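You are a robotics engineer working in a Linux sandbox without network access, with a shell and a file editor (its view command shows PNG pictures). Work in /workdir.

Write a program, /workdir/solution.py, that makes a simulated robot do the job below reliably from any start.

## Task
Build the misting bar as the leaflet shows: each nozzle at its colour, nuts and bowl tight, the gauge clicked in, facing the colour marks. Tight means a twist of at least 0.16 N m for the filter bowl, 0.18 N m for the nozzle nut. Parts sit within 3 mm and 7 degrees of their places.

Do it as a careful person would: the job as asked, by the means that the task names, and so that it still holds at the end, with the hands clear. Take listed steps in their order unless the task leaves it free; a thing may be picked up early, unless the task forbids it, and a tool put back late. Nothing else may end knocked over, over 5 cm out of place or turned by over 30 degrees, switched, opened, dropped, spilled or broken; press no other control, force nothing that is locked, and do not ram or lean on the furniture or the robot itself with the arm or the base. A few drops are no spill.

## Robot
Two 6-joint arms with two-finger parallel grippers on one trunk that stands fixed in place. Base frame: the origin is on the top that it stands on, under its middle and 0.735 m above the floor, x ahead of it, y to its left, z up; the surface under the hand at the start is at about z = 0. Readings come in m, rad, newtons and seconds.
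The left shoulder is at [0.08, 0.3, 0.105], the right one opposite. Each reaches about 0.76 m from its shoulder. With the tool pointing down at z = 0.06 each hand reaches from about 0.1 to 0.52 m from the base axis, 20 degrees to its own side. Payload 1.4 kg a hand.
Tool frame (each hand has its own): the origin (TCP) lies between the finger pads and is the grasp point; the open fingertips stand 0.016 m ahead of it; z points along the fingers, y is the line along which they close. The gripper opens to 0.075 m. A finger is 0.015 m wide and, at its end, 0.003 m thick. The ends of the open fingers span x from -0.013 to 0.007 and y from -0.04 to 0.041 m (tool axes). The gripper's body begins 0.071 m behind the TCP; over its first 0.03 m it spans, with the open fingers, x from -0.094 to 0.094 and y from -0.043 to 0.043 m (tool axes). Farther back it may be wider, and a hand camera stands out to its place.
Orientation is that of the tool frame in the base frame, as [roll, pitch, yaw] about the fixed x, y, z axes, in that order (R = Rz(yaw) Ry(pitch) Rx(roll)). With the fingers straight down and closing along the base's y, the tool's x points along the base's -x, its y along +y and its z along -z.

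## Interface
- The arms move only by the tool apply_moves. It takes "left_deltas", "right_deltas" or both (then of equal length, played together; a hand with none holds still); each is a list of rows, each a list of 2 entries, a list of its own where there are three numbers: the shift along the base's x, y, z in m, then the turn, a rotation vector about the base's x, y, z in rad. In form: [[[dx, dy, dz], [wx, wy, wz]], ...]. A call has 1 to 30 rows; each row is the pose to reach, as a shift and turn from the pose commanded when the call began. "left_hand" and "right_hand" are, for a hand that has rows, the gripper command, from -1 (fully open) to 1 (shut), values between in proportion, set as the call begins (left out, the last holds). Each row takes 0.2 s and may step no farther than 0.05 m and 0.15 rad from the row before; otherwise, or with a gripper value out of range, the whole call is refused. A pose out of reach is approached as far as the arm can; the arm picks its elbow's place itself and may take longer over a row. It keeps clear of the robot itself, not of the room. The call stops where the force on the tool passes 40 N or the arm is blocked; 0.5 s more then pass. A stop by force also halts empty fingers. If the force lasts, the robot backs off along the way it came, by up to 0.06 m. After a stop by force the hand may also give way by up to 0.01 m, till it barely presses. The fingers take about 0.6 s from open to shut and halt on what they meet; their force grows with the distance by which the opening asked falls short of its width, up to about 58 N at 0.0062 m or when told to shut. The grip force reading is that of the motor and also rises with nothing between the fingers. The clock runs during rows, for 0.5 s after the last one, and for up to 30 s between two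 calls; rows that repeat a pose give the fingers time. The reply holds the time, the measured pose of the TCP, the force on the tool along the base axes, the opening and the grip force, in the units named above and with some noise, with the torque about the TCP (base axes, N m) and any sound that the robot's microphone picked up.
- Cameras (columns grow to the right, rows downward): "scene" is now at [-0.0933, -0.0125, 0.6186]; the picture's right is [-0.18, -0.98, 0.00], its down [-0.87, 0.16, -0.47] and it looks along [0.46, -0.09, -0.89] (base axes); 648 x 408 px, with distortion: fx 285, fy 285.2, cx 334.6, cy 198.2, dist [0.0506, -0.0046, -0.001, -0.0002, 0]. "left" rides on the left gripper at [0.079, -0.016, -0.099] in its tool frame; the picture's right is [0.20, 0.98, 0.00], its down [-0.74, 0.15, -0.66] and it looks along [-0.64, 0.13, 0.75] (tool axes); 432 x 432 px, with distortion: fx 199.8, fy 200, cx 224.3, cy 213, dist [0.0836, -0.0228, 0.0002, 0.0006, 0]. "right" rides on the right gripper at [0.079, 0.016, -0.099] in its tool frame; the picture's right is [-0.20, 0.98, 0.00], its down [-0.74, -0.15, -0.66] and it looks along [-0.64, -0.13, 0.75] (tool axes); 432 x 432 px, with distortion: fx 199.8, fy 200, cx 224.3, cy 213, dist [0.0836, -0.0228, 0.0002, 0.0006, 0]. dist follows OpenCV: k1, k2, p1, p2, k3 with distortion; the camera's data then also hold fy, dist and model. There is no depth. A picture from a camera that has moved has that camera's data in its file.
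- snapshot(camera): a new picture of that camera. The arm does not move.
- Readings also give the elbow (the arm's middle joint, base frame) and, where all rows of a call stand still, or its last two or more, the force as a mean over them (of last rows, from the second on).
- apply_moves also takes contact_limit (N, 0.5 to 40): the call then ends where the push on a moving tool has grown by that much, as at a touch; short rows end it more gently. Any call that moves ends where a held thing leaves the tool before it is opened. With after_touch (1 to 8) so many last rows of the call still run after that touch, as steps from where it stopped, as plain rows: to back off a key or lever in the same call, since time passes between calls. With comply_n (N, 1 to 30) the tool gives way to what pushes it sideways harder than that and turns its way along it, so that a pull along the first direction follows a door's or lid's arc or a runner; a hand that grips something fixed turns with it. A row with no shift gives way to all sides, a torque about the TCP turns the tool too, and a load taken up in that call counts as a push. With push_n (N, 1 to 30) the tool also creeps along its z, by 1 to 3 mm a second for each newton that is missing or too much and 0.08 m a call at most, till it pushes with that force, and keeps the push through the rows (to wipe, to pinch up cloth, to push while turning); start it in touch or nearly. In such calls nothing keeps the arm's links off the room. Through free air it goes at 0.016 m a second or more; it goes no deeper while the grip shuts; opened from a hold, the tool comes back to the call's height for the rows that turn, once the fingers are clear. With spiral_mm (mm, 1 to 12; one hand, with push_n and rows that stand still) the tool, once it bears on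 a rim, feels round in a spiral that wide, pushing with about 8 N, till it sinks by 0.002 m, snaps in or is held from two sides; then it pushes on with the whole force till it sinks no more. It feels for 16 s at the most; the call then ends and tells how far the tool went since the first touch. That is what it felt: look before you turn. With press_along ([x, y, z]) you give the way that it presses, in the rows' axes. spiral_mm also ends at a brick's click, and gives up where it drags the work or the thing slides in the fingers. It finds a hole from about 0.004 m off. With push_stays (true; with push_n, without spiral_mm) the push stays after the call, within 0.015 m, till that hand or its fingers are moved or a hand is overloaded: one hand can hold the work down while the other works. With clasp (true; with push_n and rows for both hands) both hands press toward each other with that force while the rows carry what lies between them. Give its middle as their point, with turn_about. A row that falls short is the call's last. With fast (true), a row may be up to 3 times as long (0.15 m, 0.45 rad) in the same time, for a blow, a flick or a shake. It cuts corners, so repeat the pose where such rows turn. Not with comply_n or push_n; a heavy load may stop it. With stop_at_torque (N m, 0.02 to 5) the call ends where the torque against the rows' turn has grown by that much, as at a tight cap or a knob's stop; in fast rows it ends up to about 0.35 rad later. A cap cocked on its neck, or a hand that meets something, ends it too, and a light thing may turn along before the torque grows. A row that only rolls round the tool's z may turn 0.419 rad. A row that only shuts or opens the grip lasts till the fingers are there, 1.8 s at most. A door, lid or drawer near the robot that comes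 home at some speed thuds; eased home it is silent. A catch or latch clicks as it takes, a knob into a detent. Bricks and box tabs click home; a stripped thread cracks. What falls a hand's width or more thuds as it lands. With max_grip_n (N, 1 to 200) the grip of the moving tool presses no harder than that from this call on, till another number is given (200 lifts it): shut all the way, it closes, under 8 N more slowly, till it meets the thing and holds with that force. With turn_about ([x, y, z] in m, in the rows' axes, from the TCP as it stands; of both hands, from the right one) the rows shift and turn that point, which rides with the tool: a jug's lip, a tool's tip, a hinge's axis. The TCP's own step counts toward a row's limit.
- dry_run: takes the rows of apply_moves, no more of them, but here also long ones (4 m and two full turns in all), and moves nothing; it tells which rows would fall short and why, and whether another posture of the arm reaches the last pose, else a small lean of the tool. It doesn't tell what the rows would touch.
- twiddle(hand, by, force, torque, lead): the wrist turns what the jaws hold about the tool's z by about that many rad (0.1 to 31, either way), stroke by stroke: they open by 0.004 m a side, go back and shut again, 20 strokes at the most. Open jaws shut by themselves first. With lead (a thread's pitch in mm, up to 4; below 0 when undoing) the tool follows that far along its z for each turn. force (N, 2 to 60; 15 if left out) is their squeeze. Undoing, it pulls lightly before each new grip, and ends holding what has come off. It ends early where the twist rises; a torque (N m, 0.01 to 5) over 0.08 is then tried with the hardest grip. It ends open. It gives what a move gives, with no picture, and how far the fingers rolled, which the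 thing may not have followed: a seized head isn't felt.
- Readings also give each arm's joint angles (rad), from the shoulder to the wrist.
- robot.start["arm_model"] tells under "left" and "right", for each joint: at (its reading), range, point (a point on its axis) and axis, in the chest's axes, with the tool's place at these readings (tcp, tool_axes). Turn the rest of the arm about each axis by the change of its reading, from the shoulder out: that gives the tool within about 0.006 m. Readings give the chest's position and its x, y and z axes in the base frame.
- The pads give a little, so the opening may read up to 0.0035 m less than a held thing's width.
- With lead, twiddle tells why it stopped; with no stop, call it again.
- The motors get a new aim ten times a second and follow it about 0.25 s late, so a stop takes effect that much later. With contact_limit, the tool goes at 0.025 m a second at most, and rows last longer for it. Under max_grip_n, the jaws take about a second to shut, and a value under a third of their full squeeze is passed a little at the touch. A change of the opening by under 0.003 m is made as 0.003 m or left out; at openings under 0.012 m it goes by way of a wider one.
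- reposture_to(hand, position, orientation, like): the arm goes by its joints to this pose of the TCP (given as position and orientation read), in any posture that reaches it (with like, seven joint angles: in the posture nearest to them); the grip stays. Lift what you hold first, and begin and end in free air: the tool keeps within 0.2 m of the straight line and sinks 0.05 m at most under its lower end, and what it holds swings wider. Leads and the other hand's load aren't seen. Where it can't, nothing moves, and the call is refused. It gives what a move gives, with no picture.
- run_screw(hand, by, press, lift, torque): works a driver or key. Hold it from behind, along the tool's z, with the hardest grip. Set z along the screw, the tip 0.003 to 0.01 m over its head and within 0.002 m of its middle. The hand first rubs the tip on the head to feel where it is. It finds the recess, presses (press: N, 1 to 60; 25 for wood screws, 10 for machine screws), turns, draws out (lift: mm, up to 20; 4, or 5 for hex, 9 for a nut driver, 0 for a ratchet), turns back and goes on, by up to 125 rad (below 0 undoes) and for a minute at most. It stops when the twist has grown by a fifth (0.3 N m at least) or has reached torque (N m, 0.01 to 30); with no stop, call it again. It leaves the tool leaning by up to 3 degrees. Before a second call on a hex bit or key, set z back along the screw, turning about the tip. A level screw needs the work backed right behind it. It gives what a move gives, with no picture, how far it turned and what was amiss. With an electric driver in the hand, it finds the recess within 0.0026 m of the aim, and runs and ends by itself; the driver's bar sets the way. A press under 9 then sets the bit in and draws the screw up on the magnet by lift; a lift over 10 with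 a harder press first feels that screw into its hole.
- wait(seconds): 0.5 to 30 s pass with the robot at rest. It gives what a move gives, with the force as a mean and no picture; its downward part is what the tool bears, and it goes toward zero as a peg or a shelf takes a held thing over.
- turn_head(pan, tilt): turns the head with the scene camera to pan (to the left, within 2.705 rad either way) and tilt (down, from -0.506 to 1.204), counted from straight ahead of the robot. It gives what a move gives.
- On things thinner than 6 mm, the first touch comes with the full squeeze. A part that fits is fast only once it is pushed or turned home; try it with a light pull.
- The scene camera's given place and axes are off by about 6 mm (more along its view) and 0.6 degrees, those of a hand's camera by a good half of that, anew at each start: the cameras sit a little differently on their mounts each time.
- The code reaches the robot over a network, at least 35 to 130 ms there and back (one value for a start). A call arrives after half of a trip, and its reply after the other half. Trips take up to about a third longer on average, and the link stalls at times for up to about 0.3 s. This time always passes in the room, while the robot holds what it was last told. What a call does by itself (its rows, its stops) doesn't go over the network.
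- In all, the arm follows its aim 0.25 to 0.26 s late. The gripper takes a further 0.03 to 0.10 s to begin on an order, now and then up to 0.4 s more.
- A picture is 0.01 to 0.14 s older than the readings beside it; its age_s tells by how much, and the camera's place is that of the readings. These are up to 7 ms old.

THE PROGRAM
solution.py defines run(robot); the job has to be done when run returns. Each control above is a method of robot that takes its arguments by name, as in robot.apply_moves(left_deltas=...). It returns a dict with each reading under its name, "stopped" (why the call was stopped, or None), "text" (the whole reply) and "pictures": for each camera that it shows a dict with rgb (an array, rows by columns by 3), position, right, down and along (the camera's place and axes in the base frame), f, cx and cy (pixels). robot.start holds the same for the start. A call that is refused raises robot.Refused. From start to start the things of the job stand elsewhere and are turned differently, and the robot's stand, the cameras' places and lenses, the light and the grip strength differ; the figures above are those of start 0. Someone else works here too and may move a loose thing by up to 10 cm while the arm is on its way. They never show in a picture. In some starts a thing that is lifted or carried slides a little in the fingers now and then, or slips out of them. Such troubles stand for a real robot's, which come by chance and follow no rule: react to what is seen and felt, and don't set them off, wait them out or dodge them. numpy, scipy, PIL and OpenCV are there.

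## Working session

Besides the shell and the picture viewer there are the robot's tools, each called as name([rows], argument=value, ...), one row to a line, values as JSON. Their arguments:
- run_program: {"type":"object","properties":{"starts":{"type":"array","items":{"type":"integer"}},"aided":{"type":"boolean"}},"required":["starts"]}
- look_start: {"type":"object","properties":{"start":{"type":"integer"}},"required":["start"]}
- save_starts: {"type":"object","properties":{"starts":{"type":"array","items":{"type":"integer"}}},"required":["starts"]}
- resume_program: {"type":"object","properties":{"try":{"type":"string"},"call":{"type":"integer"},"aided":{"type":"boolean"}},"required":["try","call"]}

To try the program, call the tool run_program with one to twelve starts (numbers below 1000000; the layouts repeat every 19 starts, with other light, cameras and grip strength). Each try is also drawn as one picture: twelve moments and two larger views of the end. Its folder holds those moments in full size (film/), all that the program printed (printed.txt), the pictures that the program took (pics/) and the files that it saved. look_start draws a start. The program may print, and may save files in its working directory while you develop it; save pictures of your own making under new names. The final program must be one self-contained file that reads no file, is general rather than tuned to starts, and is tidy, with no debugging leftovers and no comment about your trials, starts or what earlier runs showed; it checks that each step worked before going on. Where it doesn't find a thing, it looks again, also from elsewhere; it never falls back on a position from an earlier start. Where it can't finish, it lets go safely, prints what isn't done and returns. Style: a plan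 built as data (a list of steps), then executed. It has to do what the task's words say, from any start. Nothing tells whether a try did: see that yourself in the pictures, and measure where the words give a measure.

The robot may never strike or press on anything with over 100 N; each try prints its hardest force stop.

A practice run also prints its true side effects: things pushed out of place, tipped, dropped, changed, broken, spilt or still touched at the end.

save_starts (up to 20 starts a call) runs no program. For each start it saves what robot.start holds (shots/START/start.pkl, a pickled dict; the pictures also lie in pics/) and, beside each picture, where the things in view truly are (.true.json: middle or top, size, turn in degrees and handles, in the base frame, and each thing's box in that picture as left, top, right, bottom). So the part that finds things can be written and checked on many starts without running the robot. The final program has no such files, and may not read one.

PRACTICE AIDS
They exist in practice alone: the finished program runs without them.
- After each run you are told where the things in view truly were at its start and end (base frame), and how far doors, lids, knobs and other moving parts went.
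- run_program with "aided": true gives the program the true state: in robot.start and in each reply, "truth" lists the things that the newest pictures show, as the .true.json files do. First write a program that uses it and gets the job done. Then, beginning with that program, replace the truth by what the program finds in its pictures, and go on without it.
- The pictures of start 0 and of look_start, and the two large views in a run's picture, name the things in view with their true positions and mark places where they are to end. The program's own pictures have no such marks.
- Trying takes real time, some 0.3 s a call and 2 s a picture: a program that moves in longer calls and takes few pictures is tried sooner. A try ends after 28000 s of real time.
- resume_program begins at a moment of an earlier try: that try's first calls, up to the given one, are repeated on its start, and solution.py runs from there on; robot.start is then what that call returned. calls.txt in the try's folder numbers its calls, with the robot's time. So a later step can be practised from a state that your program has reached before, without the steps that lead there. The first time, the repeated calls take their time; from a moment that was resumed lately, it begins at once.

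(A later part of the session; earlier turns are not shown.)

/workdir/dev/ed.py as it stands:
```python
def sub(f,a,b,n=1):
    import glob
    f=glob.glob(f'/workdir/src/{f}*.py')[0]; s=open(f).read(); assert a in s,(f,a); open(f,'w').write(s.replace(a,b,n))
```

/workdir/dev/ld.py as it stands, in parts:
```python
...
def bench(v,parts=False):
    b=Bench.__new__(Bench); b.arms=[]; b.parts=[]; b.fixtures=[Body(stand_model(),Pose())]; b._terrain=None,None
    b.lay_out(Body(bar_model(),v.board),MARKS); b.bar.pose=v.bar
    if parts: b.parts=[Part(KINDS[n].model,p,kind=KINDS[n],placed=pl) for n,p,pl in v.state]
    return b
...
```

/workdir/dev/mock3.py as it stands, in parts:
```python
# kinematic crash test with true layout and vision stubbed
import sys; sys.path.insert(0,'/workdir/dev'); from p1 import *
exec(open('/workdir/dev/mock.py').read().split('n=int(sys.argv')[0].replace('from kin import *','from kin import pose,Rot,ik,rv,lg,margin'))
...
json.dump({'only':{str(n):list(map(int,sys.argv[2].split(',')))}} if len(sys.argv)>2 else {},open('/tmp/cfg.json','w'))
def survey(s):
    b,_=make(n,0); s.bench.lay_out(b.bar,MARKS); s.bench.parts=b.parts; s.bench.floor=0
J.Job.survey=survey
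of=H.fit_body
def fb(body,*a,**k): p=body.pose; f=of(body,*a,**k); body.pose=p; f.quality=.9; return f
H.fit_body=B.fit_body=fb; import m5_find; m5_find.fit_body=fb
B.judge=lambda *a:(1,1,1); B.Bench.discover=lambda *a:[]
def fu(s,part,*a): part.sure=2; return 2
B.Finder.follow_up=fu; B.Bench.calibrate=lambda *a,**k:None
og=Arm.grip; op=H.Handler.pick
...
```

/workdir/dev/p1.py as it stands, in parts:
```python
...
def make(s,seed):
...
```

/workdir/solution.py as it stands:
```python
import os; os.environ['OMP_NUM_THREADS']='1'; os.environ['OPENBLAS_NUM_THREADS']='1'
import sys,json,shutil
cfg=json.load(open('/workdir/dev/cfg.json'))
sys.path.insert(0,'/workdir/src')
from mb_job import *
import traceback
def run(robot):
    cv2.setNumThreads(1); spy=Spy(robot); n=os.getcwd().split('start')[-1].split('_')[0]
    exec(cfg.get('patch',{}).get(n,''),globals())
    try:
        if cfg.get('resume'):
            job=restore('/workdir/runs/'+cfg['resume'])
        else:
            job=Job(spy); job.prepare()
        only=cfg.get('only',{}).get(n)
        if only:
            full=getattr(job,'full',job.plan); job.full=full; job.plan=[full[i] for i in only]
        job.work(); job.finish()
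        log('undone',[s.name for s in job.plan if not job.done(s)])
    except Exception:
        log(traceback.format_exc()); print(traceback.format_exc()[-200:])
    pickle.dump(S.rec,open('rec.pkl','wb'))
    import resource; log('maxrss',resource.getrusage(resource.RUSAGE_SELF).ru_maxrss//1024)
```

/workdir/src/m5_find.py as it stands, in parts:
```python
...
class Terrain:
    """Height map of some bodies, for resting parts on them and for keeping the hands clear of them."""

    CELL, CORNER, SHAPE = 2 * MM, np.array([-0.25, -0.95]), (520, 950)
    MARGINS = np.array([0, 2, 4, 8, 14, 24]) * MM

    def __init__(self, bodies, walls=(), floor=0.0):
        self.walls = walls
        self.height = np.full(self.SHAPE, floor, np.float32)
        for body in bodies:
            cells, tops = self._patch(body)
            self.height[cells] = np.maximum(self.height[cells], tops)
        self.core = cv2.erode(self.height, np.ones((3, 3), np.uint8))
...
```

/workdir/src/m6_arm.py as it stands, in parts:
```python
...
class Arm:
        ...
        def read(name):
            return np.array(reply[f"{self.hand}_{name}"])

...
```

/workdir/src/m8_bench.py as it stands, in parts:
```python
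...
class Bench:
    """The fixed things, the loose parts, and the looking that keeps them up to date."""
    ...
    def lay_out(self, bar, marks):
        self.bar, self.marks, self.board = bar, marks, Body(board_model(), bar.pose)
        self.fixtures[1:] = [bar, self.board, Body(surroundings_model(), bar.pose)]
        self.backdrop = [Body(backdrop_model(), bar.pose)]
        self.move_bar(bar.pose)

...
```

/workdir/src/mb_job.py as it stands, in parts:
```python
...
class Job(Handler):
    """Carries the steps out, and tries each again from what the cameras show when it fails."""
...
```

run_program(starts=[5,8,10,12,14,16,18,22,36,20,21,34], aided=true)

```text
start 5: the program ran to its end; ended at 12 s after 7 calls; force stops 0; side effects: none; picture: runs/015_start5/film.png
truly, at the start (base frame, m): filter screen middle [0.194, 0.062, 0.036], turned 171.0 degrees; thimble strainer middle [0.34, 0.153, 0.02], turned -60.0 degrees; thimble strainer middle [0.412, 0.215, 0.02], turned 158.0 degrees; yellow mist nozzle middle [0.269, -0.283, 0.025], turned -57.0 degrees; thimble strainer middle [0.176, 0.175, 0.011], turned -115.0 degrees; thimble strainer middle [0.206, 0.116, 0.02], turned -128.0 degrees; blue mist nozzle middle [0.219, -0.322, 0.025], turned -119.0 degrees; filter bowl middle [0.37, 0.277, 0.033], turned 175.0 degrees; pressure gauge middle [0.49, 0.241, 0.019], turned 22.0 degrees; nozzle nut middle [0.285, -0.358, 0.02], turned -108.0 degrees; nozzle nut middle [0.299, -0.461, 0.02], turned 41.0 degrees; nozzle nut middle [0.454, -0.329, 0.02], turned 167.0 degrees; nozzle nut middle [0.402, -0.389, 0.02], turned 16.0 degrees; misting bar middle [0.37, -0.066, 0.044], turned -90.0 degrees; misting bar work board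 middle [0.355, -0.07, 0.015], turned -90.0 degrees; misting bar leaflet middle [0.637, -0.07, 0.133], turned -90.0 degrees
truly, at the end (base frame, m): filter screen middle [0.194, 0.062, 0.036], turned 171.0 degrees; thimble strainer middle [0.34, 0.153, 0.02], turned -60.0 degrees; red mist nozzle middle [0.245, -0.395, 0.033], turned -90.0 degrees; thimble strainer middle [0.412, 0.215, 0.02], turned 158.0 degrees; yellow mist nozzle middle [0.269, -0.283, 0.025], turned -57.0 degrees; thimble strainer middle [0.176, 0.175, 0.011], turned -115.0 degrees; green mist nozzle middle [0.244, -0.472, 0.025], turned -86.0 degrees; thimble strainer middle [0.206, 0.116, 0.02], turned -128.0 degrees; blue mist nozzle middle [0.219, -0.322, 0.025], turned -119.0 degrees; filter bowl middle [0.37, 0.277, 0.033], turned 175.0 degrees; pressure gauge middle [0.49, 0.241, 0.019], turned 22.0 degrees; nozzle nut middle [0.285, -0.358, 0.02], turned -108.0 degrees; nozzle nut middle [0.299, -0.461, 0.02], turned 41.0 degrees; nozzle nut middle [0.454, -0.329, 0.02], turned 167.0 degrees; nozzle nut middle [0.402, -0.389, 0.02], turned 16.0 degrees
survey: the left arm could not be calibrated
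survey: the left arm could not be calibrated
survey: the left arm could not be calibrated
Not done: any of the steps

start 8: the program ran to its end; ended at 13 s after 7 calls; force stops 0; side effects: none; picture: runs/015_start8/film.png
truly, at the start (base frame, m): filter screen middle [0.412, 0.226, 0.036], turned 50.0 degrees; thimble strainer middle [0.238, 0.123, 0.02], turned -15.0 degrees; red mist nozzle middle [0.245, -0.345, 0.033], turned -90.0 degrees; thimble strainer middle [0.184, 0.237, 0.01], turned -109.0 degrees; yellow mist nozzle middle [0.245, -0.245, 0.033], turned -90.0 degrees; thimble strainer middle [0.147, 0.277, 0.011], turned -86.0 degrees; green mist nozzle middle [0.245, -0.395, 0.033], turned -90.0 degrees; thimble strainer middle [0.227, 0.306, 0.023], turned -1.0 degrees; blue mist nozzle middle [0.245, -0.295, 0.033], turned -90.0 degrees; filter bowl middle [0.417, 0.336, 0.033], turned -40.0 degrees; pressure gauge middle [0.485, 0.3, 0.019], turned 103.0 degrees; nozzle nut middle [0.288, -0.241, 0.02], turned 42.0 degrees; nozzle nut middle [0.325, -0.402, 0.02], turned 20.0 degrees; nozzle nut middle [0.417, -0.319, 0.02], turned 169.0 degrees; nozzle nut middle [0.393, -0.376, 0.02], turned -38.0 degrees; yellow t-shirt middle [0.337, -0.561, 0.031], its own corners (two of the hem, then the upper outer ends) [[0.348, -0.593, 0.009], [0.355, -0.567, 0.001], [0.423, -0.503, 0.001], [0.237, -0.588, 0.002]], the middle of its top edge [0.32, -0.517, 0.002], 21% lying open
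truly, at the end (base frame, m): filter screen middle [0.412, 0.226, 0.036], turned 50.0 degrees; thimble strainer middle [0.238, 0.123, 0.02], turned -15.0 degrees; red mist nozzle middle [0.245, -0.345, 0.033], turned -90.0 degrees; thimble strainer middle [0.184, 0.237, 0.01], turned -109.0 degrees; yellow mist nozzle middle [0.245, -0.245, 0.033], turned -90.0 degrees; thimble strainer middle [0.147, 0.277, 0.011], turned -86.0 degrees; green mist nozzle middle [0.245, -0.395, 0.033], turned -90.0 degrees; thimble strainer middle [0.227, 0.306, 0.023], turned -1.0 degrees; blue mist nozzle middle [0.245, -0.295, 0.033], turned -90.0 degrees; filter bowl middle [0.417, 0.336, 0.033], turned -40.0 degrees; pressure gauge middle [0.485, 0.3, 0.019], turned 103.0 degrees; nozzle nut middle [0.288, -0.241, 0.02], turned 42.0 degrees; nozzle nut middle [0.325, -0.402, 0.02], turned 20.0 degrees; nozzle nut middle [0.417, -0.319, 0.02], turned 169.0 degrees; nozzle nut middle [0.393, -0.376, 0.02], turned -38.0 degrees
survey: the left arm could not be calibrated
survey: the left arm could not be calibrated
survey: the left arm could not be calibrated
Not done: any of the steps

start 10: the program ran to its end; ended at 13 s after 7 calls; force stops 0; side effects: none; picture: runs/015_start10/film.png
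truly, at the start (base frame, m): filter screen middle [0.274, 0.129, 0.036], turned 33.0 degrees; thimble strainer middle [0.363, 0.11, 0.02], turned 1.0 degrees; thimble strainer middle [0.172, 0.166, 0.011], turned -175.0 degrees; yellow mist nozzle middle [0.273, -0.342, 0.016], turned -115.0 degrees; thimble strainer middle [0.299, 0.039, 0.02], turned -98.0 degrees; green mist nozzle middle [0.226, -0.533, 0.025], turned -149.0 degrees; thimble strainer middle [0.238, 0.046, 0.02], turned 76.0 degrees; blue mist nozzle middle [0.279, -0.407, 0.025], turned 107.0 degrees; filter bowl middle [0.378, 0.202, 0.033], turned -92.0 degrees; pressure gauge middle [0.438, 0.172, 0.019], turned 177.0 degrees; nozzle nut middle [0.311, -0.342, 0.02], turned -114.0 degrees; nozzle nut middle [0.38, -0.516, 0.02], turned -45.0 degrees; nozzle nut middle [0.463, -0.37, 0.02], turned -91.0 degrees; nozzle nut middle [0.48, -0.426, 0.02], turned -155.0 degrees; misting bar middle [0.37, -0.116, 0.044], turned -90.0 degrees; misting bar work board middle [0.355, -0.12, 0.015], turned -90.0 degrees
truly, at the end (base frame, m): filter screen middle [0.274, 0.129, 0.036], turned 33.0 degrees; thimble strainer middle [0.363, 0.11, 0.02], turned 1.0 degrees; thimble strainer middle [0.172, 0.166, 0.011], turned -175.0 degrees; yellow mist nozzle middle [0.273, -0.342, 0.016], turned -115.0 degrees; thimble strainer middle [0.299, 0.039, 0.02], turned -98.0 degrees; thimble strainer middle [0.238, 0.046, 0.02], turned 76.0 degrees; blue mist nozzle middle [0.279, -0.407, 0.025], turned 107.0 degrees; filter bowl middle [0.378, 0.202, 0.033], turned -92.0 degrees; pressure gauge middle [0.438, 0.172, 0.019], turned 177.0 degrees; nozzle nut middle [0.311, -0.342, 0.02], turned -114.0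 degrees; nozzle nut middle [0.38, -0.516, 0.02], turned -45.0 degrees; nozzle nut middle [0.463, -0.37, 0.02], turned -91.0 degrees; nozzle nut middle [0.48, -0.426, 0.02], turned -155.0 degrees
survey: the left arm could not be calibrated
survey: the left arm could not be calibrated
survey: the left arm could not be calibrated
Not done: any of the steps

start 12: the program ran to its end; ended at 13 s after 7 calls; force stops 0; side effects: none; picture: runs/015_start12/film.png
truly, at the start (base frame, m): filter screen middle [0.306, 0.21, 0.036], turned -109.0 degrees; thimble strainer middle [0.29, 0.291, 0.02], turned -116.0 degrees; red mist nozzle middle [0.245, -0.345, 0.033], turned -90.0 degrees; thimble strainer middle [0.354, 0.226, 0.02], turned -97.0 degrees; yellow mist nozzle middle [0.272, -0.262, 0.025], turned -169.0 degrees; thimble strainer middle [0.203, 0.339, 0.02], turned 119.0 degrees; green mist nozzle middle [0.267, -0.424, 0.025], turned 167.0 degrees; thimble strainer middle [0.182, 0.222, 0.01], turned -59.0 degrees; blue mist nozzle middle [0.325, -0.287, 0.025], turned -155.0 degrees; filter bowl middle [0.306, 0.351, 0.033], turned -40.0 degrees; pressure gauge middle [0.459, 0.294, 0.019], turned 67.0 degrees; nozzle nut middle [0.344, -0.242, 0.02], turned 120.0 degrees; nozzle nut middle [0.343, -0.405, 0.02], turned 27.0 degrees; nozzle nut middle [0.408, -0.315, 0.02], turned 163.0 degrees; nozzle nut middle [0.42, -0.425, 0.02], turned -75.0 degrees; yellow t-shirt middle [0.337, -0.561, 0.031], its own corners (two of the hem, then the upper outer ends) [[0.348, -0.593, 0.009], [0.355, -0.567, 0.001], [0.423, -0.503, 0.001], [0.237, -0.588, 0.002]], the middle of its top edge [0.32, -0.517, 0.002], 21% lying open
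truly, at the end (base frame, m): filter screen middle [0.306, 0.21, 0.036], turned -109.0 degrees; thimble strainer middle [0.29, 0.291, 0.02], turned -116.0 degrees; red mist nozzle middle [0.245, -0.345, 0.033], turned -90.0 degrees; thimble strainer middle [0.354, 0.226, 0.02], turned -97.0 degrees; yellow mist nozzle middle [0.272, -0.262, 0.025], turned -169.0 degrees; thimble strainer middle [0.203, 0.339, 0.02], turned 119.0 degrees; green mist nozzle middle [0.267, -0.424, 0.025], turned 167.0 degrees; thimble strainer middle [0.182, 0.222, 0.01], turned -59.0 degrees; blue mist nozzle middle [0.325, -0.287, 0.025], turned -155.0 degrees; filter bowl middle [0.306, 0.351, 0.033], turned -40.0 degrees; pressure gauge middle [0.459, 0.294, 0.019], turned 67.0 degrees; nozzle nut middle [0.344, -0.242, 0.02], turned 120.0 degrees; nozzle nut middle [0.343, -0.405, 0.02], turned 27.0 degrees; nozzle nut middle [0.408, -0.315, 0.02], turned 163.0 degrees; nozzle nut middle [0.42, -0.425, 0.02], turned -75.0 degrees
survey: the left arm could not be calibrated
survey: the left arm could not be calibrated
survey: the left arm could not be calibrated
Not done: any of the steps

start 14: the program ran to its end; ended at 12 s after 7 calls; force stops 0; side effects: none; picture: runs/015_start14/film.png
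truly, at the start (base frame, m): filter screen middle [0.343, 0.322, 0.036], turned 133.0 degrees; thimble strainer middle [0.147, 0.293, 0.011], turned 133.0 degrees; red mist nozzle middle [0.217, -0.337, 0.025], turned -74.0 degrees; thimble strainer middle [0.278, 0.201, 0.02], turned 114.0 degrees; yellow mist nozzle middle [0.268, -0.232, 0.025], turned -83.0 degrees; thimble strainer middle [0.402, 0.336, 0.02], turned -138.0 degrees; thimble strainer middle [0.245, 0.098, 0.02], turned -172.0 degrees; blue mist nozzle middle [0.207, -0.258, 0.016], turned 60.0 degrees; filter bowl middle [0.28, 0.366, 0.033], turned 104.0 degrees; pressure gauge middle [0.467, 0.299, 0.019], turned 63.0 degrees; nozzle nut middle [0.355, -0.249, 0.02], turned 166.0 degrees; nozzle nut middle [0.337, -0.413, 0.02], turned 63.0 degrees; nozzle nut middle [0.465, -0.264, 0.02], turned -162.0 degrees; nozzle nut middle [0.517, -0.349, 0.02], turned 41.0 degrees; yellow t-shirt middle [0.337, -0.561, 0.031], its own corners (two of the hem, then the upper outer ends) [[0.348, -0.593, 0.009], [0.355, -0.567, 0.001], [0.423, -0.503, 0.001], [0.237, -0.588, 0.002]], the middle of its top edge [0.32, -0.517, 0.002], 21% lying open; misting bar middle [0.37, -0.016, 0.044], turned -90.0 degrees
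truly, at the end (base frame, m): filter screen middle [0.343, 0.322, 0.036], turned 133.0 degrees; thimble strainer middle [0.147, 0.293, 0.011], turned 133.0 degrees; red mist nozzle middle [0.217, -0.337, 0.025], turned -74.0 degrees; thimble strainer middle [0.278, 0.201, 0.02], turned 114.0 degrees; yellow mist nozzle middle [0.268, -0.232, 0.025], turned -83.0 degrees; thimble strainer middle [0.402, 0.336, 0.02], turned -138.0 degrees; green mist nozzle middle [0.207, -0.401, 0.016], turned 123.0 degrees; thimble strainer middle [0.245, 0.098, 0.02], turned -172.0 degrees; blue mist nozzle middle [0.207, -0.258, 0.016], turned 60.0 degrees; filter bowl middle [0.28, 0.366, 0.033], turned 104.0 degrees; pressure gauge middle [0.467, 0.299, 0.019], turned 63.0 degrees; nozzle nut middle [0.355, -0.249, 0.02], turned 166.0 degrees; nozzle nut middle [0.337, -0.413, 0.02], turned 63.0 degrees; nozzle nut middle [0.465, -0.264, 0.02], turned -162.0 degrees; nozzle nut middle [0.517, -0.349, 0.02], turned 41.0 degrees
survey: the left arm could not be calibrated
survey: the left arm could not be calibrated
survey: the left arm could not be calibrated
Not done: any of the steps

start 16: the program ran to its end; ended at 12 s after 7 calls; force stops 0; side effects: none; picture: runs/015_start16/film.png
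truly, at the start (base frame, m): filter screen middle [0.306, 0.162, 0.036], turned 67.0 degrees; thimble strainer middle [0.184, 0.17, 0.01], turned -110.0 degrees; red mist nozzle middle [0.281, -0.393, 0.025], turned -13.0 degrees; thimble strainer middle [0.229, 0.101, 0.02], turned -4.0 degrees; yellow mist nozzle middle [0.266, -0.314, 0.025], turned 11.0 degrees; thimble strainer middle [0.177, 0.107, 0.011], turned 177.0 degrees; green mist nozzle middle [0.291, -0.437, 0.025], turned -12.0 degrees; thimble strainer middle [0.2, 0.265, 0.02], turned 79.0 degrees; blue mist nozzle middle [0.271, -0.353, 0.025], turned 42.0 degrees; filter bowl middle [0.323, 0.29, 0.033], turned 116.0 degrees; pressure gauge middle [0.516, 0.234, 0.019], turned -65.0 degrees; nozzle nut middle [0.355, -0.335, 0.02], turned -90.0 degrees; nozzle nut middle [0.335, -0.388, 0.02], turned 26.0 degrees; nozzle nut middle [0.503, -0.306, 0.02], turned 2.0 degrees; nozzle nut middle [0.529, -0.37, 0.016], turned 130.0 degrees; misting bar middle [0.37, -0.066, 0.044], turned -90.0 degrees
truly, at the end (base frame, m): filter screen middle [0.306, 0.162, 0.036], turned 67.0 degrees; thimble strainer middle [0.184, 0.17, 0.01], turned -110.0 degrees; red mist nozzle middle [0.281, -0.393, 0.025], turned -13.0 degrees; thimble strainer middle [0.229, 0.101, 0.02], turned -4.0 degrees; yellow mist nozzle middle [0.266, -0.314, 0.025], turned 11.0 degrees; thimble strainer middle [0.177, 0.107, 0.011], turned 177.0 degrees; green mist nozzle middle [0.291, -0.437, 0.025], turned -12.0 degrees; thimble strainer middle [0.2, 0.265, 0.02], turned 79.0 degrees; blue mist nozzle middle [0.271, -0.353, 0.025], turned 42.0 degrees; filter bowl middle [0.323, 0.29, 0.033], turned 116.0 degrees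; pressure gauge middle [0.516, 0.234, 0.019], turned -65.0 degrees; nozzle nut middle [0.355, -0.335, 0.02], turned -90.0 degrees; nozzle nut middle [0.335, -0.388, 0.02], turned 26.0 degrees; nozzle nut middle [0.503, -0.306, 0.02], turned 2.0 degrees; nozzle nut middle [0.529, -0.37, 0.016], turned 130.0 degrees
survey: the left arm could not be calibrated
survey: the left arm could not be calibrated
survey: the left arm could not be calibrated
Not done: any of the steps

start 18: the program ran to its end; ended at 13 s after 7 calls; force stops 0; side effects: none; picture: runs/015_start18/film.png
truly, at the start (base frame, m): filter screen middle [0.161, 0.002, 0.027], turned 60.0 degrees; thimble strainer middle [0.411, 0.174, 0.02], turned -100.0 degrees; red mist nozzle middle [0.224, -0.477, 0.025], turned -108.0 degrees; thimble strainer middle [0.163, 0.199, 0.011], turned 114.0 degrees; yellow mist nozzle middle [0.245, -0.345, 0.033], turned -90.0 degrees; thimble strainer middle [0.32, 0.233, 0.02], turned 62.0 degrees; green mist nozzle middle [0.291, -0.54, 0.025], turned -171.0 degrees; thimble strainer middle [0.248, 0.011, 0.02], turned 63.0 degrees; blue mist nozzle middle [0.278, -0.361, 0.025], turned -22.0 degrees; filter bowl middle [0.395, 0.24, 0.039], turned -90.0 degrees; pressure gauge middle [0.536, 0.204, 0.014], turned -42.0 degrees; nozzle nut middle [0.344, -0.399, 0.02], turned 17.0 degrees; nozzle nut middle [0.331, -0.533, 0.02], turned 104.0 degrees; nozzle nut middle [0.483, -0.37, 0.02], turned 93.0 degrees; nozzle nut middle [0.389, -0.518, 0.02], turned -133.0 degrees; yellow t-shirt middle [0.337, -0.661, 0.031], its own corners (two of the hem, then the upper outer ends) [[0.348, -0.693, 0.009], [0.355, -0.667, 0.001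], [0.423, -0.603, 0.001], [0.237, -0.688, 0.002]], the middle of its top edge [0.32, -0.617, 0.002], 21% lying open
truly, at the end (base frame, m): filter screen middle [0.161, 0.002, 0.027], turned 60.0 degrees; thimble strainer middle [0.411, 0.174, 0.02], turned -100.0 degrees; thimble strainer middle [0.163, 0.199, 0.011], turned 114.0 degrees; yellow mist nozzle middle [0.245, -0.345, 0.033], turned -90.0 degrees; thimble strainer middle [0.32, 0.233, 0.02], turned 62.0 degrees; green mist nozzle middle [0.291, -0.54, 0.025], turned -171.0 degrees; thimble strainer middle [0.248, 0.011, 0.02], turned 63.0 degrees; blue mist nozzle middle [0.278, -0.361, 0.025], turned -22.0 degrees; filter bowl middle [0.395, 0.24, 0.039], turned -90.0 degrees; pressure gauge middle [0.536, 0.204, 0.014], turned -42.0 degrees; nozzle nut middle [0.344, -0.399, 0.02], turned 17.0 degrees; nozzle nut middle [0.331, -0.533, 0.02], turned 104.0 degrees; nozzle nut middle [0.483, -0.37, 0.02], turned 93.0 degrees; nozzle nut middle [0.389, -0.518, 0.02], turned -133.0 degrees
survey: the left arm could not be calibrated
survey: the left arm could not be calibrated
survey: the left arm could not be calibrated
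Not done: any of the steps

start 22: the program ran to its end; ended at 12 s after 7 calls; force stops 0; side effects: none; picture: runs/015_start22/film.png
truly, at the start (base frame, m): filter screen middle [0.277, 0.284, 0.036], turned -63.0 degrees; thimble strainer middle [0.351, 0.298, 0.02], turned -176.0 degrees; red mist nozzle middle [0.152, -0.315, 0.016], turned -83.0 degrees; thimble strainer middle [0.232, 0.206, 0.02], turned -15.0 degrees; yellow mist nozzle middle [0.267, -0.238, 0.025], turned -80.0 degrees; thimble strainer middle [0.353, 0.333, 0.02], turned -28.0 degrees; green mist nozzle middle [0.224, -0.383, 0.025], turned -84.0 degrees; thimble strainer middle [0.249, 0.383, 0.02], turned 172.0 degrees; blue mist nozzle middle [0.155, -0.265, 0.016], turned 76.0 degrees; filter bowl middle [0.301, 0.393, 0.033], turned -7.0 degrees; pressure gauge middle [0.479, 0.365, 0.017], turned 7.0 degrees; nozzle nut middle [0.318, -0.264, 0.02], turned -100.0 degrees; nozzle nut middle [0.302, -0.331, 0.02], turned -107.0 degrees; nozzle nut middle [0.412, -0.196, 0.02], turned 28.0 degrees; nozzle nut middle [0.456, -0.362, 0.02], turned 79.0 degrees; yellow t-shirt middle [0.287, -0.511, 0.031], its own corners (two of the hem, then the upper outer ends) [[0.298, -0.543, 0.009], [0.305, -0.517, 0.001], [0.373, -0.453, 0.001], [0.187, -0.538, 0.002]], the middle of its top edge [0.27, -0.467, 0.002], 21% lying open
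truly, at the end (base frame, m): filter screen middle [0.277, 0.284, 0.036], turned -63.0 degrees; thimble strainer middle [0.351, 0.298, 0.02], turned -176.0 degrees; red mist nozzle middle [0.152, -0.315, 0.016], turned -83.0 degrees; thimble strainer middle [0.232, 0.206, 0.02], turned -15.0 degrees; yellow mist nozzle middle [0.267, -0.238, 0.025], turned -80.0 degrees; thimble strainer middle [0.353, 0.333, 0.02], turned -28.0 degrees; green mist nozzle middle [0.224, -0.383, 0.025], turned -84.0 degrees; thimble strainer middle [0.249, 0.383, 0.02], turned 172.0 degrees; blue mist nozzle middle [0.155, -0.265, 0.016], turned 76.0 degrees; filter bowl middle [0.301, 0.393, 0.033], turned -7.0 degrees; pressure gauge middle [0.479, 0.365, 0.017], turned 7.0 degrees; nozzle nut middle [0.318, -0.264, 0.02], turned -100.0 degrees; nozzle nut middle [0.302, -0.331, 0.02], turned -107.0 degrees; nozzle nut middle [0.412, -0.196, 0.02], turned 28.0 degrees; nozzle nut middle [0.456, -0.362, 0.02], turned 79.0 degrees
survey: the left arm could not be calibrated
survey: the left arm could not be calibrated
survey: the left arm could not be calibrated
Not done: any of the steps

start 36: the program ran to its end; ended at 12 s after 7 calls; force stops 0; side effects: none; picture: runs/015_start36/film.png
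truly, at the start (base frame, m): filter screen middle [0.145, 0.112, 0.011], turned -99.0 degrees; thimble strainer middle [0.356, 0.174, 0.02], turned 46.0 degrees; thimble strainer middle [0.35, 0.218, 0.02], turned 81.0 degrees; yellow mist nozzle middle [0.219, -0.354, 0.025], turned -98.0 degrees; thimble strainer middle [0.148, 0.245, 0.011], turned 56.0 degrees; green mist nozzle middle [0.219, -0.496, 0.025], turned 80.0 degrees; thimble strainer middle [0.301, 0.12, 0.02], turned -150.0 degrees; blue mist nozzle middle [0.281, -0.385, 0.025], turned -121.0 degrees; filter bowl middle [0.295, 0.26, 0.033], turned 87.0 degrees; pressure gauge middle [0.504, 0.166, 0.019], turned -160.0 degrees; nozzle nut middle [0.341, -0.357, 0.02], turned 119.0 degrees; nozzle nut middle [0.349, -0.483, 0.02], turned -154.0 degrees; nozzle nut middle [0.485, -0.353, 0.02], turned -52.0 degrees; nozzle nut middle [0.49, -0.461, 0.02], turned -114.0 degrees; misting bar middle [0.37, -0.116, 0.044], turned -90.0 degrees; misting bar work board middle [0.355, -0.12, 0.015], turned -90.0 degrees
truly, at the end (base frame, m): filter screen middle [0.145, 0.112, 0.011], turned -99.0 degrees; thimble strainer middle [0.356, 0.174, 0.02], turned 46.0 degrees; red mist nozzle middle [0.29, -0.464, 0.025], turned 51.0 degrees; thimble strainer middle [0.35, 0.218, 0.02], turned 81.0 degrees; yellow mist nozzle middle [0.219, -0.354, 0.025], turned -98.0 degrees; thimble strainer middle [0.148, 0.245, 0.011], turned 56.0 degrees; thimble strainer middle [0.301, 0.12, 0.02], turned -150.0 degrees; blue mist nozzle middle [0.281, -0.385, 0.025], turned -121.0 degrees; filter bowl middle [0.295, 0.26, 0.033], turned 87.0 degrees; pressure gauge middle [0.504, 0.166, 0.019], turned -160.0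 degrees; nozzle nut middle [0.341, -0.357, 0.02], turned 119.0 degrees; nozzle nut middle [0.349, -0.483, 0.02], turned -154.0 degrees; nozzle nut middle [0.485, -0.353, 0.02], turned -52.0 degrees; nozzle nut middle [0.49, -0.461, 0.02], turned -114.0 degrees
survey: the left arm could not be calibrated
survey: the left arm could not be calibrated
survey: the left arm could not be calibrated
Not done: any of the steps

start 20: the program ran to its end; ended at 13 s after 7 calls; force stops 0; side effects: none; picture: runs/015_start20/film.png
truly, at the start (base frame, m): filter screen middle [0.313, 0.251, 0.036], turned 96.0 degrees; thimble strainer middle [0.27, 0.273, 0.02], turned -15.0 degrees; red mist nozzle middle [0.286, -0.403, 0.016], turned -123.0 degrees; thimble strainer middle [0.184, 0.129, 0.011], turned 55.0 degrees; yellow mist nozzle middle [0.288, -0.314, 0.025], turned -131.0 degrees; thimble strainer middle [0.298, 0.128, 0.02], turned 104.0 degrees; thimble strainer middle [0.32, 0.293, 0.02], turned 34.0 degrees; blue mist nozzle middle [0.223, -0.349, 0.025], turned -18.0 degrees; filter bowl middle [0.395, 0.29, 0.039], turned -90.0 degrees; pressure gauge middle [0.501, 0.236, 0.019], turned -90.0 degrees; nozzle nut middle [0.314, -0.36, 0.02], turned 100.0 degrees; nozzle nut middle [0.367, -0.432, 0.02], turned -166.0 degrees; nozzle nut middle [0.399, -0.365, 0.02], turned 73.0 degrees; misting bar middle [0.37, -0.066, 0.044], turned -90.0 degrees; misting bar work board middle [0.355, -0.07, 0.015], turned -90.0 degrees; yellow t-shirt middle [0.337, -0.611, 0.031], its own corners (two of the hem, then the upper outer ends) [[0.348, -0.643, 0.009], [0.355, -0.617, 0.001], [0.423, -0.553, 0.001], [0.237, -0.638, 0.002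]], the middle of its top edge [0.32, -0.567, 0.002], 21% lying open
truly, at the end (base frame, m): filter screen middle [0.313, 0.251, 0.036], turned 96.0 degrees; thimble strainer middle [0.27, 0.273, 0.02], turned -15.0 degrees; red mist nozzle middle [0.286, -0.403, 0.016], turned -123.0 degrees; thimble strainer middle [0.184, 0.129, 0.011], turned 55.0 degrees; yellow mist nozzle middle [0.288, -0.314, 0.025], turned -131.0 degrees; thimble strainer middle [0.298, 0.128, 0.02], turned 104.0 degrees; green mist nozzle middle [0.271, -0.484, 0.025], turned 87.0 degrees; thimble strainer middle [0.32, 0.293, 0.02], turned 34.0 degrees; blue mist nozzle middle [0.223, -0.349, 0.025], turned -18.0 degrees; filter bowl middle [0.395, 0.29, 0.039], turned -90.0 degrees; pressure gauge middle [0.501, 0.236, 0.019], turned -90.0 degrees; nozzle nut middle [0.314, -0.36, 0.02], turned 100.0 degrees; nozzle nut middle [0.367, -0.432, 0.02], turned -166.0 degrees; nozzle nut middle [0.399, -0.365, 0.02], turned 73.0 degrees; nozzle nut middle [0.529, -0.425, 0.016], turned -60.0 degrees
survey: the left arm could not be calibrated
survey: the left arm could not be calibrated
survey: the left arm could not be calibrated
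Not done: any of the steps

start 21: the program ran to its end; ended at 13 s after 7 calls; force stops 0; side effects: none; picture: runs/015_start21/film.png
truly, at the start (base frame, m): filter screen middle [0.27, 0.231, 0.036], turned -172.0 degrees; thimble strainer middle [0.23, 0.091, 0.02], turned 48.0 degrees; red mist nozzle middle [0.236, -0.391, 0.025], turned -113.0 degrees; thimble strainer middle [0.156, 0.15, 0.02], turned -165.0 degrees; yellow mist nozzle middle [0.222, -0.31, 0.025], turned -59.0 degrees; thimble strainer middle [0.131, 0.053, 0.007], turned -3.0 degrees; green mist nozzle middle [0.187, -0.494, 0.016], turned 144.0 degrees; thimble strainer middle [0.345, 0.169, 0.02], turned 61.0 degrees; blue mist nozzle middle [0.195, -0.345, 0.033], turned -90.0 degrees; filter bowl middle [0.274, 0.314, 0.033], turned 167.0 degrees; pressure gauge middle [0.441, 0.238, 0.019], turned -103.0 degrees; nozzle nut middle [0.283, -0.307, 0.02], turned -118.0 degrees; nozzle nut middle [0.258, -0.473, 0.02], turned 169.0 degrees; nozzle nut middle [0.355, -0.356, 0.02], turned -14.0 degrees; nozzle nut middle [0.342, -0.411, 0.02], turned 28.0 degrees; yellow t-shirt middle [0.287, -0.611, 0.031], its own corners (two of the hem, then the upper outer ends) [[0.298, -0.643, 0.009], [0.305, -0.617, 0.001], [0.373, -0.553, 0.001], [0.187, -0.638, 0.002]], the middle of its top edge [0.27, -0.567, 0.002], 21% lying open
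truly, at the end (base frame, m): filter screen middle [0.27, 0.231, 0.036], turned -172.0 degrees; thimble strainer middle [0.23, 0.091, 0.02], turned 48.0 degrees; red mist nozzle middle [0.236, -0.391, 0.025], turned -113.0 degrees; thimble strainer middle [0.156, 0.15, 0.02], turned -165.0 degrees; yellow mist nozzle middle [0.222, -0.31, 0.025], turned -59.0 degrees; thimble strainer middle [0.131, 0.053, 0.007], turned -3.0 degrees; thimble strainer middle [0.345, 0.169, 0.02], turned 61.0 degrees; blue mist nozzle middle [0.195, -0.345, 0.033], turned -90.0 degrees; filter bowl middle [0.274, 0.314, 0.033], turned 167.0 degrees; pressure gauge middle [0.441, 0.238, 0.019], turned -103.0 degrees; nozzle nut middle [0.283, -0.307, 0.02], turned -118.0 degrees; nozzle nut middle [0.258, -0.473, 0.02], turned 169.0 degrees; nozzle nut middle [0.355, -0.356, 0.02], turned -14.0 degrees; nozzle nut middle [0.342, -0.411, 0.02], turned 28.0 degrees
survey: the left arm could not be calibrated
survey: the left arm could not be calibrated
survey: the left arm could not be calibrated
Not done: any of the steps

start 34: the program ran to its end; ended at 12 s after 7 calls; force stops 0; side effects: none; picture: runs/015_start34/film.png
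truly, at the start (base frame, m): filter screen middle [0.163, 0.236, 0.011], turned -95.0 degrees; red mist nozzle middle [0.272, -0.291, 0.025], turned 19.0 degrees; thimble strainer middle [0.403, 0.367, 0.02], turned 135.0 degrees; yellow mist nozzle middle [0.28, -0.189, 0.025], turned -64.0 degrees; thimble strainer middle [0.21, 0.175, 0.02], turned -113.0 degrees; blue mist nozzle middle [0.297, -0.244, 0.025], turned -147.0 degrees; filter bowl middle [0.314, 0.373, 0.033], turned 46.0 degrees; pressure gauge middle [0.486, 0.353, 0.019], turned -26.0 degrees; nozzle nut middle [0.355, -0.235, 0.02], turned -90.0 degrees; nozzle nut middle [0.355, -0.351, 0.02], turned 127.0 degrees; nozzle nut middle [0.502, -0.254, 0.02], turned -132.0 degrees; nozzle nut middle [0.408, -0.282, 0.02], turned 162.0 degrees; yellow t-shirt middle [0.337, -0.511, 0.031], its own corners (two of the hem, then the upper outer ends) [[0.348, -0.543, 0.009], [0.355, -0.517, 0.001], [0.423, -0.453, 0.001], [0.237, -0.538, 0.002]], the middle of its top edge [0.32, -0.467, 0.002], 21% lying open; misting bar middle [0.37, 0.034, 0.044], turned -90.0 degrees; misting bar work board middle [0.355, 0.03, 0.015], turned -90.0 degrees; misting bar leaflet middle [0.645, 0.008, 0.133], turned -89.0 degrees
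truly, at the end (base frame, m): filter screen middle [0.163, 0.236, 0.011], turned -95.0 degrees; red mist nozzle middle [0.272, -0.291, 0.025], turned 19.0 degrees; thimble strainer middle [0.403, 0.367, 0.02], turned 135.0 degrees; yellow mist nozzle middle [0.28, -0.189, 0.025], turned -64.0 degrees; thimble strainer middle [0.21, 0.175, 0.02], turned -113.0 degrees; green mist nozzle middle [0.219, -0.394, 0.025], turned -26.0 degrees; blue mist nozzle middle [0.297, -0.244, 0.025], turned -147.0 degrees; filter bowl middle [0.314, 0.373, 0.033], turned 46.0 degrees; pressure gauge middle [0.486, 0.353, 0.019], turned -26.0 degrees; nozzle nut middle [0.355, -0.235, 0.02], turned -90.0 degrees; nozzle nut middle [0.355, -0.351, 0.02], turned 127.0 degrees; nozzle nut middle [0.502, -0.254, 0.02], turned -132.0 degrees; nozzle nut middle [0.408, -0.282, 0.02], turned 162.0 degrees
survey: the left arm could not be calibrated
survey: the left arm could not be calibrated
survey: the left arm could not be calibrated
Not done: any of the steps
```

```bash
cd /workdir && python3 - <<'EOF'
import sys; sys.path.insert(0,'/workdir/dev')
from ed import sub
sub('m5','np.array([0, 2, 4, 8, 14, 24]) * MM','np.array([0, 2, 4, 8, 12, 18, 24, 32]) * MM')
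s=open('dev/mock3.py').read()
s=s.replace('''def survey(s):
    b,_=make(n,0); s.bench.lay_out(b.bar,MARKS); s.bench.parts=b.parts; s.bench.floor=0
J.Job.survey=survey
''','''b0,_=make(n,0)
J.Job.spot_bar=lambda s:(b0.bar,MARKS)
''').replace('B.Bench.discover=lambda *a:[]','''
def disc(s,*a):
    if s.floor: s.parts=b0.parts
    return []
B.Bench.discover=disc''').replace('(1,1,1); \n','(1,1,1)\n').replace("B.Bench.calibrate=lambda *a,**k:None","B.Bench.calibrate=lambda s,arm,*a,**k:arm.sightings.update({len(arm.sightings):0})")
open('dev/mock3.py','w').write(s)
EOF
time timeout 550 python3 dev/mock3.py 8 2>&1 | tail -5 | cut -c1-200; grep -A8 Traceback /tmp/mock_start8/log.txt | head -20; grep -E "!!!|=====" /tmp/mock_start8/log.txt | cut -c1-100 | tail -30
```

```text
gauge clicked in, facing the marks: the gauge does not click in
gauge clicked in, facing the marks: the gauge does not click in
gauge clicked in, facing the marks: the gauge does not click in
Not done: gauge clicked in, facing the marks
mock ok
[388 0s c30] ===== nut screwed over the red nozzle
[408 0s c30] ===== nut screwed over the yellow nozzle
[435 0s c32] ===== nut screwed over the yellow nozzle
[454 0s c33] ===== nut screwed over the green nozzle
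[481 0s c35] ===== nut screwed over the green nozzle
[500 0s c35] ===== nut screwed over the blue nozzle
[527 0s c37] ===== nut screwed over the blue nozzle
[551 0s c38] ===== gauge clicked in, facing the marks
[601 0s c42] ===== gauge clicked in, facing the marks
[607 0s c43] !!! the gauge does not click in
[607 0s c43] ===== gauge clicked in, facing the marks
[613 0s c43] !!! the gauge does not click in
[613 0s c43] ===== gauge clicked in, facing the marks
[619 0s c43] !!! the gauge does not click in
[619 0s c43] ===== gauge clicked in, facing the marks
[625 0s c43] !!! the gauge does not click in
[625 0s c43] ===== gauge clicked in, facing the marks
[631 0s c44] !!! the gauge does not click in
[631 0s c44] ===== gauge clicked in, facing the marks
[637 0s c44] !!! the gauge does not click in
[637 0s c44] ===== gauge clicked in, facing the marks
[643 0s c44] !!! the gauge does not click in
[643 0s c44] ===== gauge clicked in, facing the marks
[649 0s c45] !!! the gauge does not click in
[649 0s c45] ===== gauge clicked in, facing the marks
[655 0s c45] !!! the gauge does not click in
[655 0s c45] ===== gauge clicked in, facing the marks
[661 0s c45] !!! the gauge does not click in
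[661 0s c45] ===== clearing the hands
[662 0s c45] ===== clearing the hands
real	0m45.211s
user	0m44.578s
sys	0m0.612s
```

run_program(starts=[5,8,10,12,14,16,18,22,36,20,21,34], aided=true)

```text
start 5: the program ran to its end; ended at 1316 s after 567 calls; force stops 0; side effects: none; picture: runs/016_start5/film.png
truly, at the start (base frame, m): filter screen middle [0.194, 0.062, 0.036], turned 171.0 degrees; thimble strainer middle [0.34, 0.153, 0.02], turned -60.0 degrees; thimble strainer middle [0.412, 0.215, 0.02], turned 158.0 degrees; yellow mist nozzle middle [0.269, -0.283, 0.025], turned -57.0 degrees; thimble strainer middle [0.176, 0.175, 0.011], turned -115.0 degrees; thimble strainer middle [0.206, 0.116, 0.02], turned -128.0 degrees; blue mist nozzle middle [0.219, -0.322, 0.025], turned -119.0 degrees; filter bowl middle [0.37, 0.277, 0.033], turned 175.0 degrees; pressure gauge middle [0.49, 0.241, 0.019], turned 22.0 degrees; nozzle nut middle [0.285, -0.358, 0.02], turned -108.0 degrees; nozzle nut middle [0.299, -0.461, 0.02], turned 41.0 degrees; nozzle nut middle [0.454, -0.329, 0.02], turned 167.0 degrees; nozzle nut middle [0.402, -0.389, 0.02], turned 16.0 degrees; misting bar middle [0.37, -0.066, 0.044], turned -90.0 degrees; misting bar work board middle [0.355, -0.07, 0.015], turned -90.0 degrees; misting bar leaflet middle [0.637, -0.07, 0.133], turned -90.0 degrees
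truly, at the end (base frame, m): filter screen middle [0.374, 0.07, 0.095], turned 178.0 degrees; thimble strainer middle [0.34, 0.153, 0.02], turned -60.0 degrees; red mist nozzle middle [0.245, -0.395, 0.033], turned -90.0 degrees; thimble strainer middle [0.412, 0.215, 0.02], turned 158.0 degrees; yellow mist nozzle middle [0.269, -0.283, 0.025], turned -57.0 degrees; thimble strainer middle [0.176, 0.175, 0.011], turned -115.0 degrees; green mist nozzle middle [0.244, -0.472, 0.025], turned -86.0 degrees; thimble strainer middle [0.206, 0.116, 0.02], turned -128.0 degrees; blue mist nozzle middle [0.219, -0.322, 0.025], turned -119.0 degrees; filter bowl middle [0.375, 0.07, 0.106], turned 45.0 degrees; pressure gauge middle [0.49, 0.241, 0.019], turned 22.0 degrees; nozzle nut middle [0.285, -0.358, 0.02], turned -108.0 degrees; nozzle nut middle [0.299, -0.461, 0.02], turned 41.0 degrees; nozzle nut middle [0.454, -0.329, 0.02], turned 167.0 degrees; nozzle nut middle [0.402, -0.389, 0.02], turned 16.0 degrees
bowl screwed over the screen: the bowl has moved
bowl screwed over the screen: the bowl has moved
bowl screwed over the screen: the bowl is not where it was
bowl screwed over the screen: the bowl is not in its place
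bowl screwed over the screen: the bowl is nowhere to be seen
bowl screwed over the screen: the bowl is nowhere to be seen
bowl screwed over the screen: the bowl is nowhere to be seen
bowl screwed over the screen: the bowl is nowhere to be seen
bowl screwed over the screen: the bowl is nowhere to be seen
bowl screwed over the screen: the bowl is nowhere to be seen
Not done: bowl screwed over the screen; strainer in the red port; strainer in the yellow port; strainer in the green port; strainer in the blue port; red nozzle on its strainer; yellow nozzle on its strainer; green nozzle on its strainer; blue nozzle on its strainer; nut screwed over the red nozzle; nut screwed over the yellow nozzle; nut screwed over the green nozzle; nut screwed over the blue nozzle; gauge clicked in, facing the marks

start 8: the program ran to its end; ended at 1730 s after 714 calls; force stops 0; side effects: none; picture: runs/016_start8/film.png
truly, at the start (base frame, m): filter screen middle [0.412, 0.226, 0.036], turned 50.0 degrees; thimble strainer middle [0.238, 0.123, 0.02], turned -15.0 degrees; red mist nozzle middle [0.245, -0.345, 0.033], turned -90.0 degrees; thimble strainer middle [0.184, 0.237, 0.01], turned -109.0 degrees; yellow mist nozzle middle [0.245, -0.245, 0.033], turned -90.0 degrees; thimble strainer middle [0.147, 0.277, 0.011], turned -86.0 degrees; green mist nozzle middle [0.245, -0.395, 0.033], turned -90.0 degrees; thimble strainer middle [0.227, 0.306, 0.023], turned -1.0 degrees; blue mist nozzle middle [0.245, -0.295, 0.033], turned -90.0 degrees; filter bowl middle [0.417, 0.336, 0.033], turned -40.0 degrees; pressure gauge middle [0.485, 0.3, 0.019], turned 103.0 degrees; nozzle nut middle [0.288, -0.241, 0.02], turned 42.0 degrees; nozzle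 nut middle [0.325, -0.402, 0.02], turned 20.0 degrees; nozzle nut middle [0.417, -0.319, 0.02], turned 169.0 degrees; nozzle nut middle [0.393, -0.376, 0.02], turned -38.0 degrees; yellow t-shirt middle [0.337, -0.561, 0.031], its own corners (two of the hem, then the upper outer ends) [[0.348, -0.593, 0.009], [0.355, -0.567, 0.001], [0.423, -0.503, 0.001], [0.237, -0.588, 0.002]], the middle of its top edge [0.32, -0.517, 0.002], 21% lying open
truly, at the end (base frame, m): filter screen middle [0.376, 0.12, 0.095], turned 54.0 degrees; thimble strainer middle [0.238, 0.123, 0.02], turned -15.0 degrees; red mist nozzle middle [0.245, -0.345, 0.033], turned -90.0 degrees; thimble strainer middle [0.184, 0.237, 0.01], turned -110.0 degrees; yellow mist nozzle middle [0.245, -0.245, 0.033], turned -90.0 degrees; thimble strainer middle [0.147, 0.277, 0.011], turned -86.0 degrees; green mist nozzle middle [0.245, -0.395, 0.033], turned -90.0 degrees; thimble strainer middle [0.214, 0.303, 0.016], turned -51.0 degrees; blue mist nozzle middle [0.245, -0.295, 0.033], turned -90.0 degrees; filter bowl middle [0.375, 0.121, 0.099], turned 53.0 degrees; pressure gauge middle [0.485, 0.3, 0.019], turned 103.0 degrees; nozzle nut middle [0.288, -0.241, 0.02], turned 42.0 degrees; nozzle nut middle [0.325, -0.402, 0.02], turned 20.0 degrees; nozzle nut middle [0.417, -0.319, 0.02], turned 169.0 degrees; nozzle nut middle [0.393, -0.376, 0.02], turned -38.0 degrees
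bowl screwed over the screen: the bowl has moved
the bowl is hard to see between the fingers
bowl screwed over the screen: the bowl is not in its place
bowl screwed over the screen: the bowl is nowhere to be seen
bowl screwed over the screen: the bowl is nowhere to be seen
bowl screwed over the screen: the bowl is nowhere to be seen
bowl screwed over the screen: the bowl is nowhere to be seen
bowl screwed over the screen: the bowl is nowhere to be seen
bowl screwed over the screen: the bowl is nowhere to be seen
bowl screwed over the screen: the bowl is nowhere to be seen
bowl screwed over the screen: the bowl is nowhere to be seen
Not done: bowl screwed over the screen; strainer in the red port; strainer in the yellow port; strainer in the green port; strainer in the blue port; red nozzle on its strainer; yellow nozzle on its strainer; green nozzle on its strainer; blue nozzle on its strainer; nut screwed over the red nozzle; nut screwed over the yellow nozzle; nut screwed over the green nozzle; nut screwed over the blue nozzle; gauge clicked in, facing the marks

start 10: the program ran to its end; ended at 923 s after 493 calls; force stops 0; side effects: none; picture: runs/016_start10/film.png
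truly, at the start (base frame, m): filter screen middle [0.274, 0.129, 0.036], turned 33.0 degrees; thimble strainer middle [0.363, 0.11, 0.02], turned 1.0 degrees; thimble strainer middle [0.172, 0.166, 0.011], turned -175.0 degrees; yellow mist nozzle middle [0.273, -0.342, 0.016], turned -115.0 degrees; thimble strainer middle [0.299, 0.039, 0.02], turned -98.0 degrees; green mist nozzle middle [0.226, -0.533, 0.025], turned -149.0 degrees; thimble strainer middle [0.238, 0.046, 0.02], turned 76.0 degrees; blue mist nozzle middle [0.279, -0.407, 0.025], turned 107.0 degrees; filter bowl middle [0.378, 0.202, 0.033], turned -92.0 degrees; pressure gauge middle [0.438, 0.172, 0.019], turned 177.0 degrees; nozzle nut middle [0.311, -0.342, 0.02], turned -114.0 degrees; nozzle nut middle [0.38, -0.516, 0.02], turned -45.0 degrees; nozzle nut middle [0.463, -0.37, 0.02], turned -91.0 degrees; nozzle nut middle [0.48, -0.426, 0.02], turned -155.0 degrees; misting bar middle [0.37, -0.116, 0.044], turned -90.0 degrees; misting bar work board middle [0.355, -0.12, 0.015], turned -90.0 degrees
truly, at the end (base frame, m): filter screen middle [0.374, 0.02, 0.095], turned 33.0 degrees; thimble strainer middle [0.376, -0.219, 0.074], turned -17.0 degrees; red mist nozzle middle [0.234, -0.004, 0.016], turned -40.0 degrees; thimble strainer middle [0.375, -0.276, 0.074], turned 130.0 degrees; yellow mist nozzle middle [0.274, -0.343, 0.017], turned -116.0 degrees; thimble strainer middle [0.375, -0.107, 0.074], turned -102.0 degrees; green mist nozzle middle [0.227, -0.533, 0.025], turned -149.0 degrees; thimble strainer middle [0.376, -0.165, 0.074], turned 106.0 degrees; blue mist nozzle middle [0.28, -0.407, 0.025], turned 107.0 degrees; filter bowl middle [0.375, 0.02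, 0.099], turned 54.0 degrees; pressure gauge middle [0.439, 0.172, 0.019], turned 177.0 degrees; nozzle nut middle [0.312, -0.342, 0.02], turned -114.0 degrees; nozzle nut middle [0.381, -0.516, 0.02], turned -45.0 degrees; nozzle nut middle [0.464, -0.37, 0.02], turned -91.0 degrees; nozzle nut middle [0.481, -0.426, 0.02], turned -155.0 degrees
red nozzle on its strainer: the fingers missed the red nozzle
red nozzle on its strainer: the red nozzle has moved
red nozzle on its strainer: the fingers missed the red nozzle
red nozzle on its strainer: the fingers missed the red nozzle
red nozzle on its strainer: the fingers missed the red nozzle
red nozzle on its strainer: the fingers missed the red nozzle
red nozzle on its strainer: the fingers missed the red nozzle
red nozzle on its strainer: the fingers missed the red nozzle
red nozzle on its strainer: the fingers missed the red nozzle
red nozzle on its strainer: the fingers missed the red nozzle
Not done: red nozzle on its strainer; yellow nozzle on its strainer; green nozzle on its strainer; blue nozzle on its strainer; nut screwed over the red nozzle; nut screwed over the yellow nozzle; nut screwed over the green nozzle; nut screwed over the blue nozzle; gauge clicked in, facing the marks

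start 12: the program ran to its end; ended at 1612 s after 739 calls; force stops 0; side effects: none; picture: runs/016_start12/film.png
truly, at the start (base frame, m): filter screen middle [0.306, 0.21, 0.036], turned -109.0 degrees; thimble strainer middle [0.29, 0.291, 0.02], turned -116.0 degrees; red mist nozzle middle [0.245, -0.345, 0.033], turned -90.0 degrees; thimble strainer middle [0.354, 0.226, 0.02], turned -97.0 degrees; yellow mist nozzle middle [0.272, -0.262, 0.025], turned -169.0 degrees; thimble strainer middle [0.203, 0.339, 0.02], turned 119.0 degrees; green mist nozzle middle [0.267, -0.424, 0.025], turned 167.0 degrees; thimble strainer middle [0.182, 0.222, 0.01], turned -59.0 degrees; blue mist nozzle middle [0.325, -0.287, 0.025], turned -155.0 degrees; filter bowl middle [0.306, 0.351, 0.033], turned -40.0 degrees; pressure gauge middle [0.459, 0.294, 0.019], turned 67.0 degrees; nozzle nut middle [0.344, -0.242, 0.02], turned 120.0 degrees; nozzle nut middle [0.343, -0.405, 0.02], turned 27.0 degrees; nozzle nut middle [0.408, -0.315, 0.02], turned 163.0 degrees; nozzle nut middle [0.42, -0.425, 0.02], turned -75.0 degrees; yellow t-shirt middle [0.337, -0.561, 0.031], its own corners (two of the hem, then the upper outer ends) [[0.348, -0.593, 0.009], [0.355, -0.567, 0.001], [0.423, -0.503, 0.001], [0.237, -0.588, 0.002]], the middle of its top edge [0.32, -0.517, 0.002], 21% lying open
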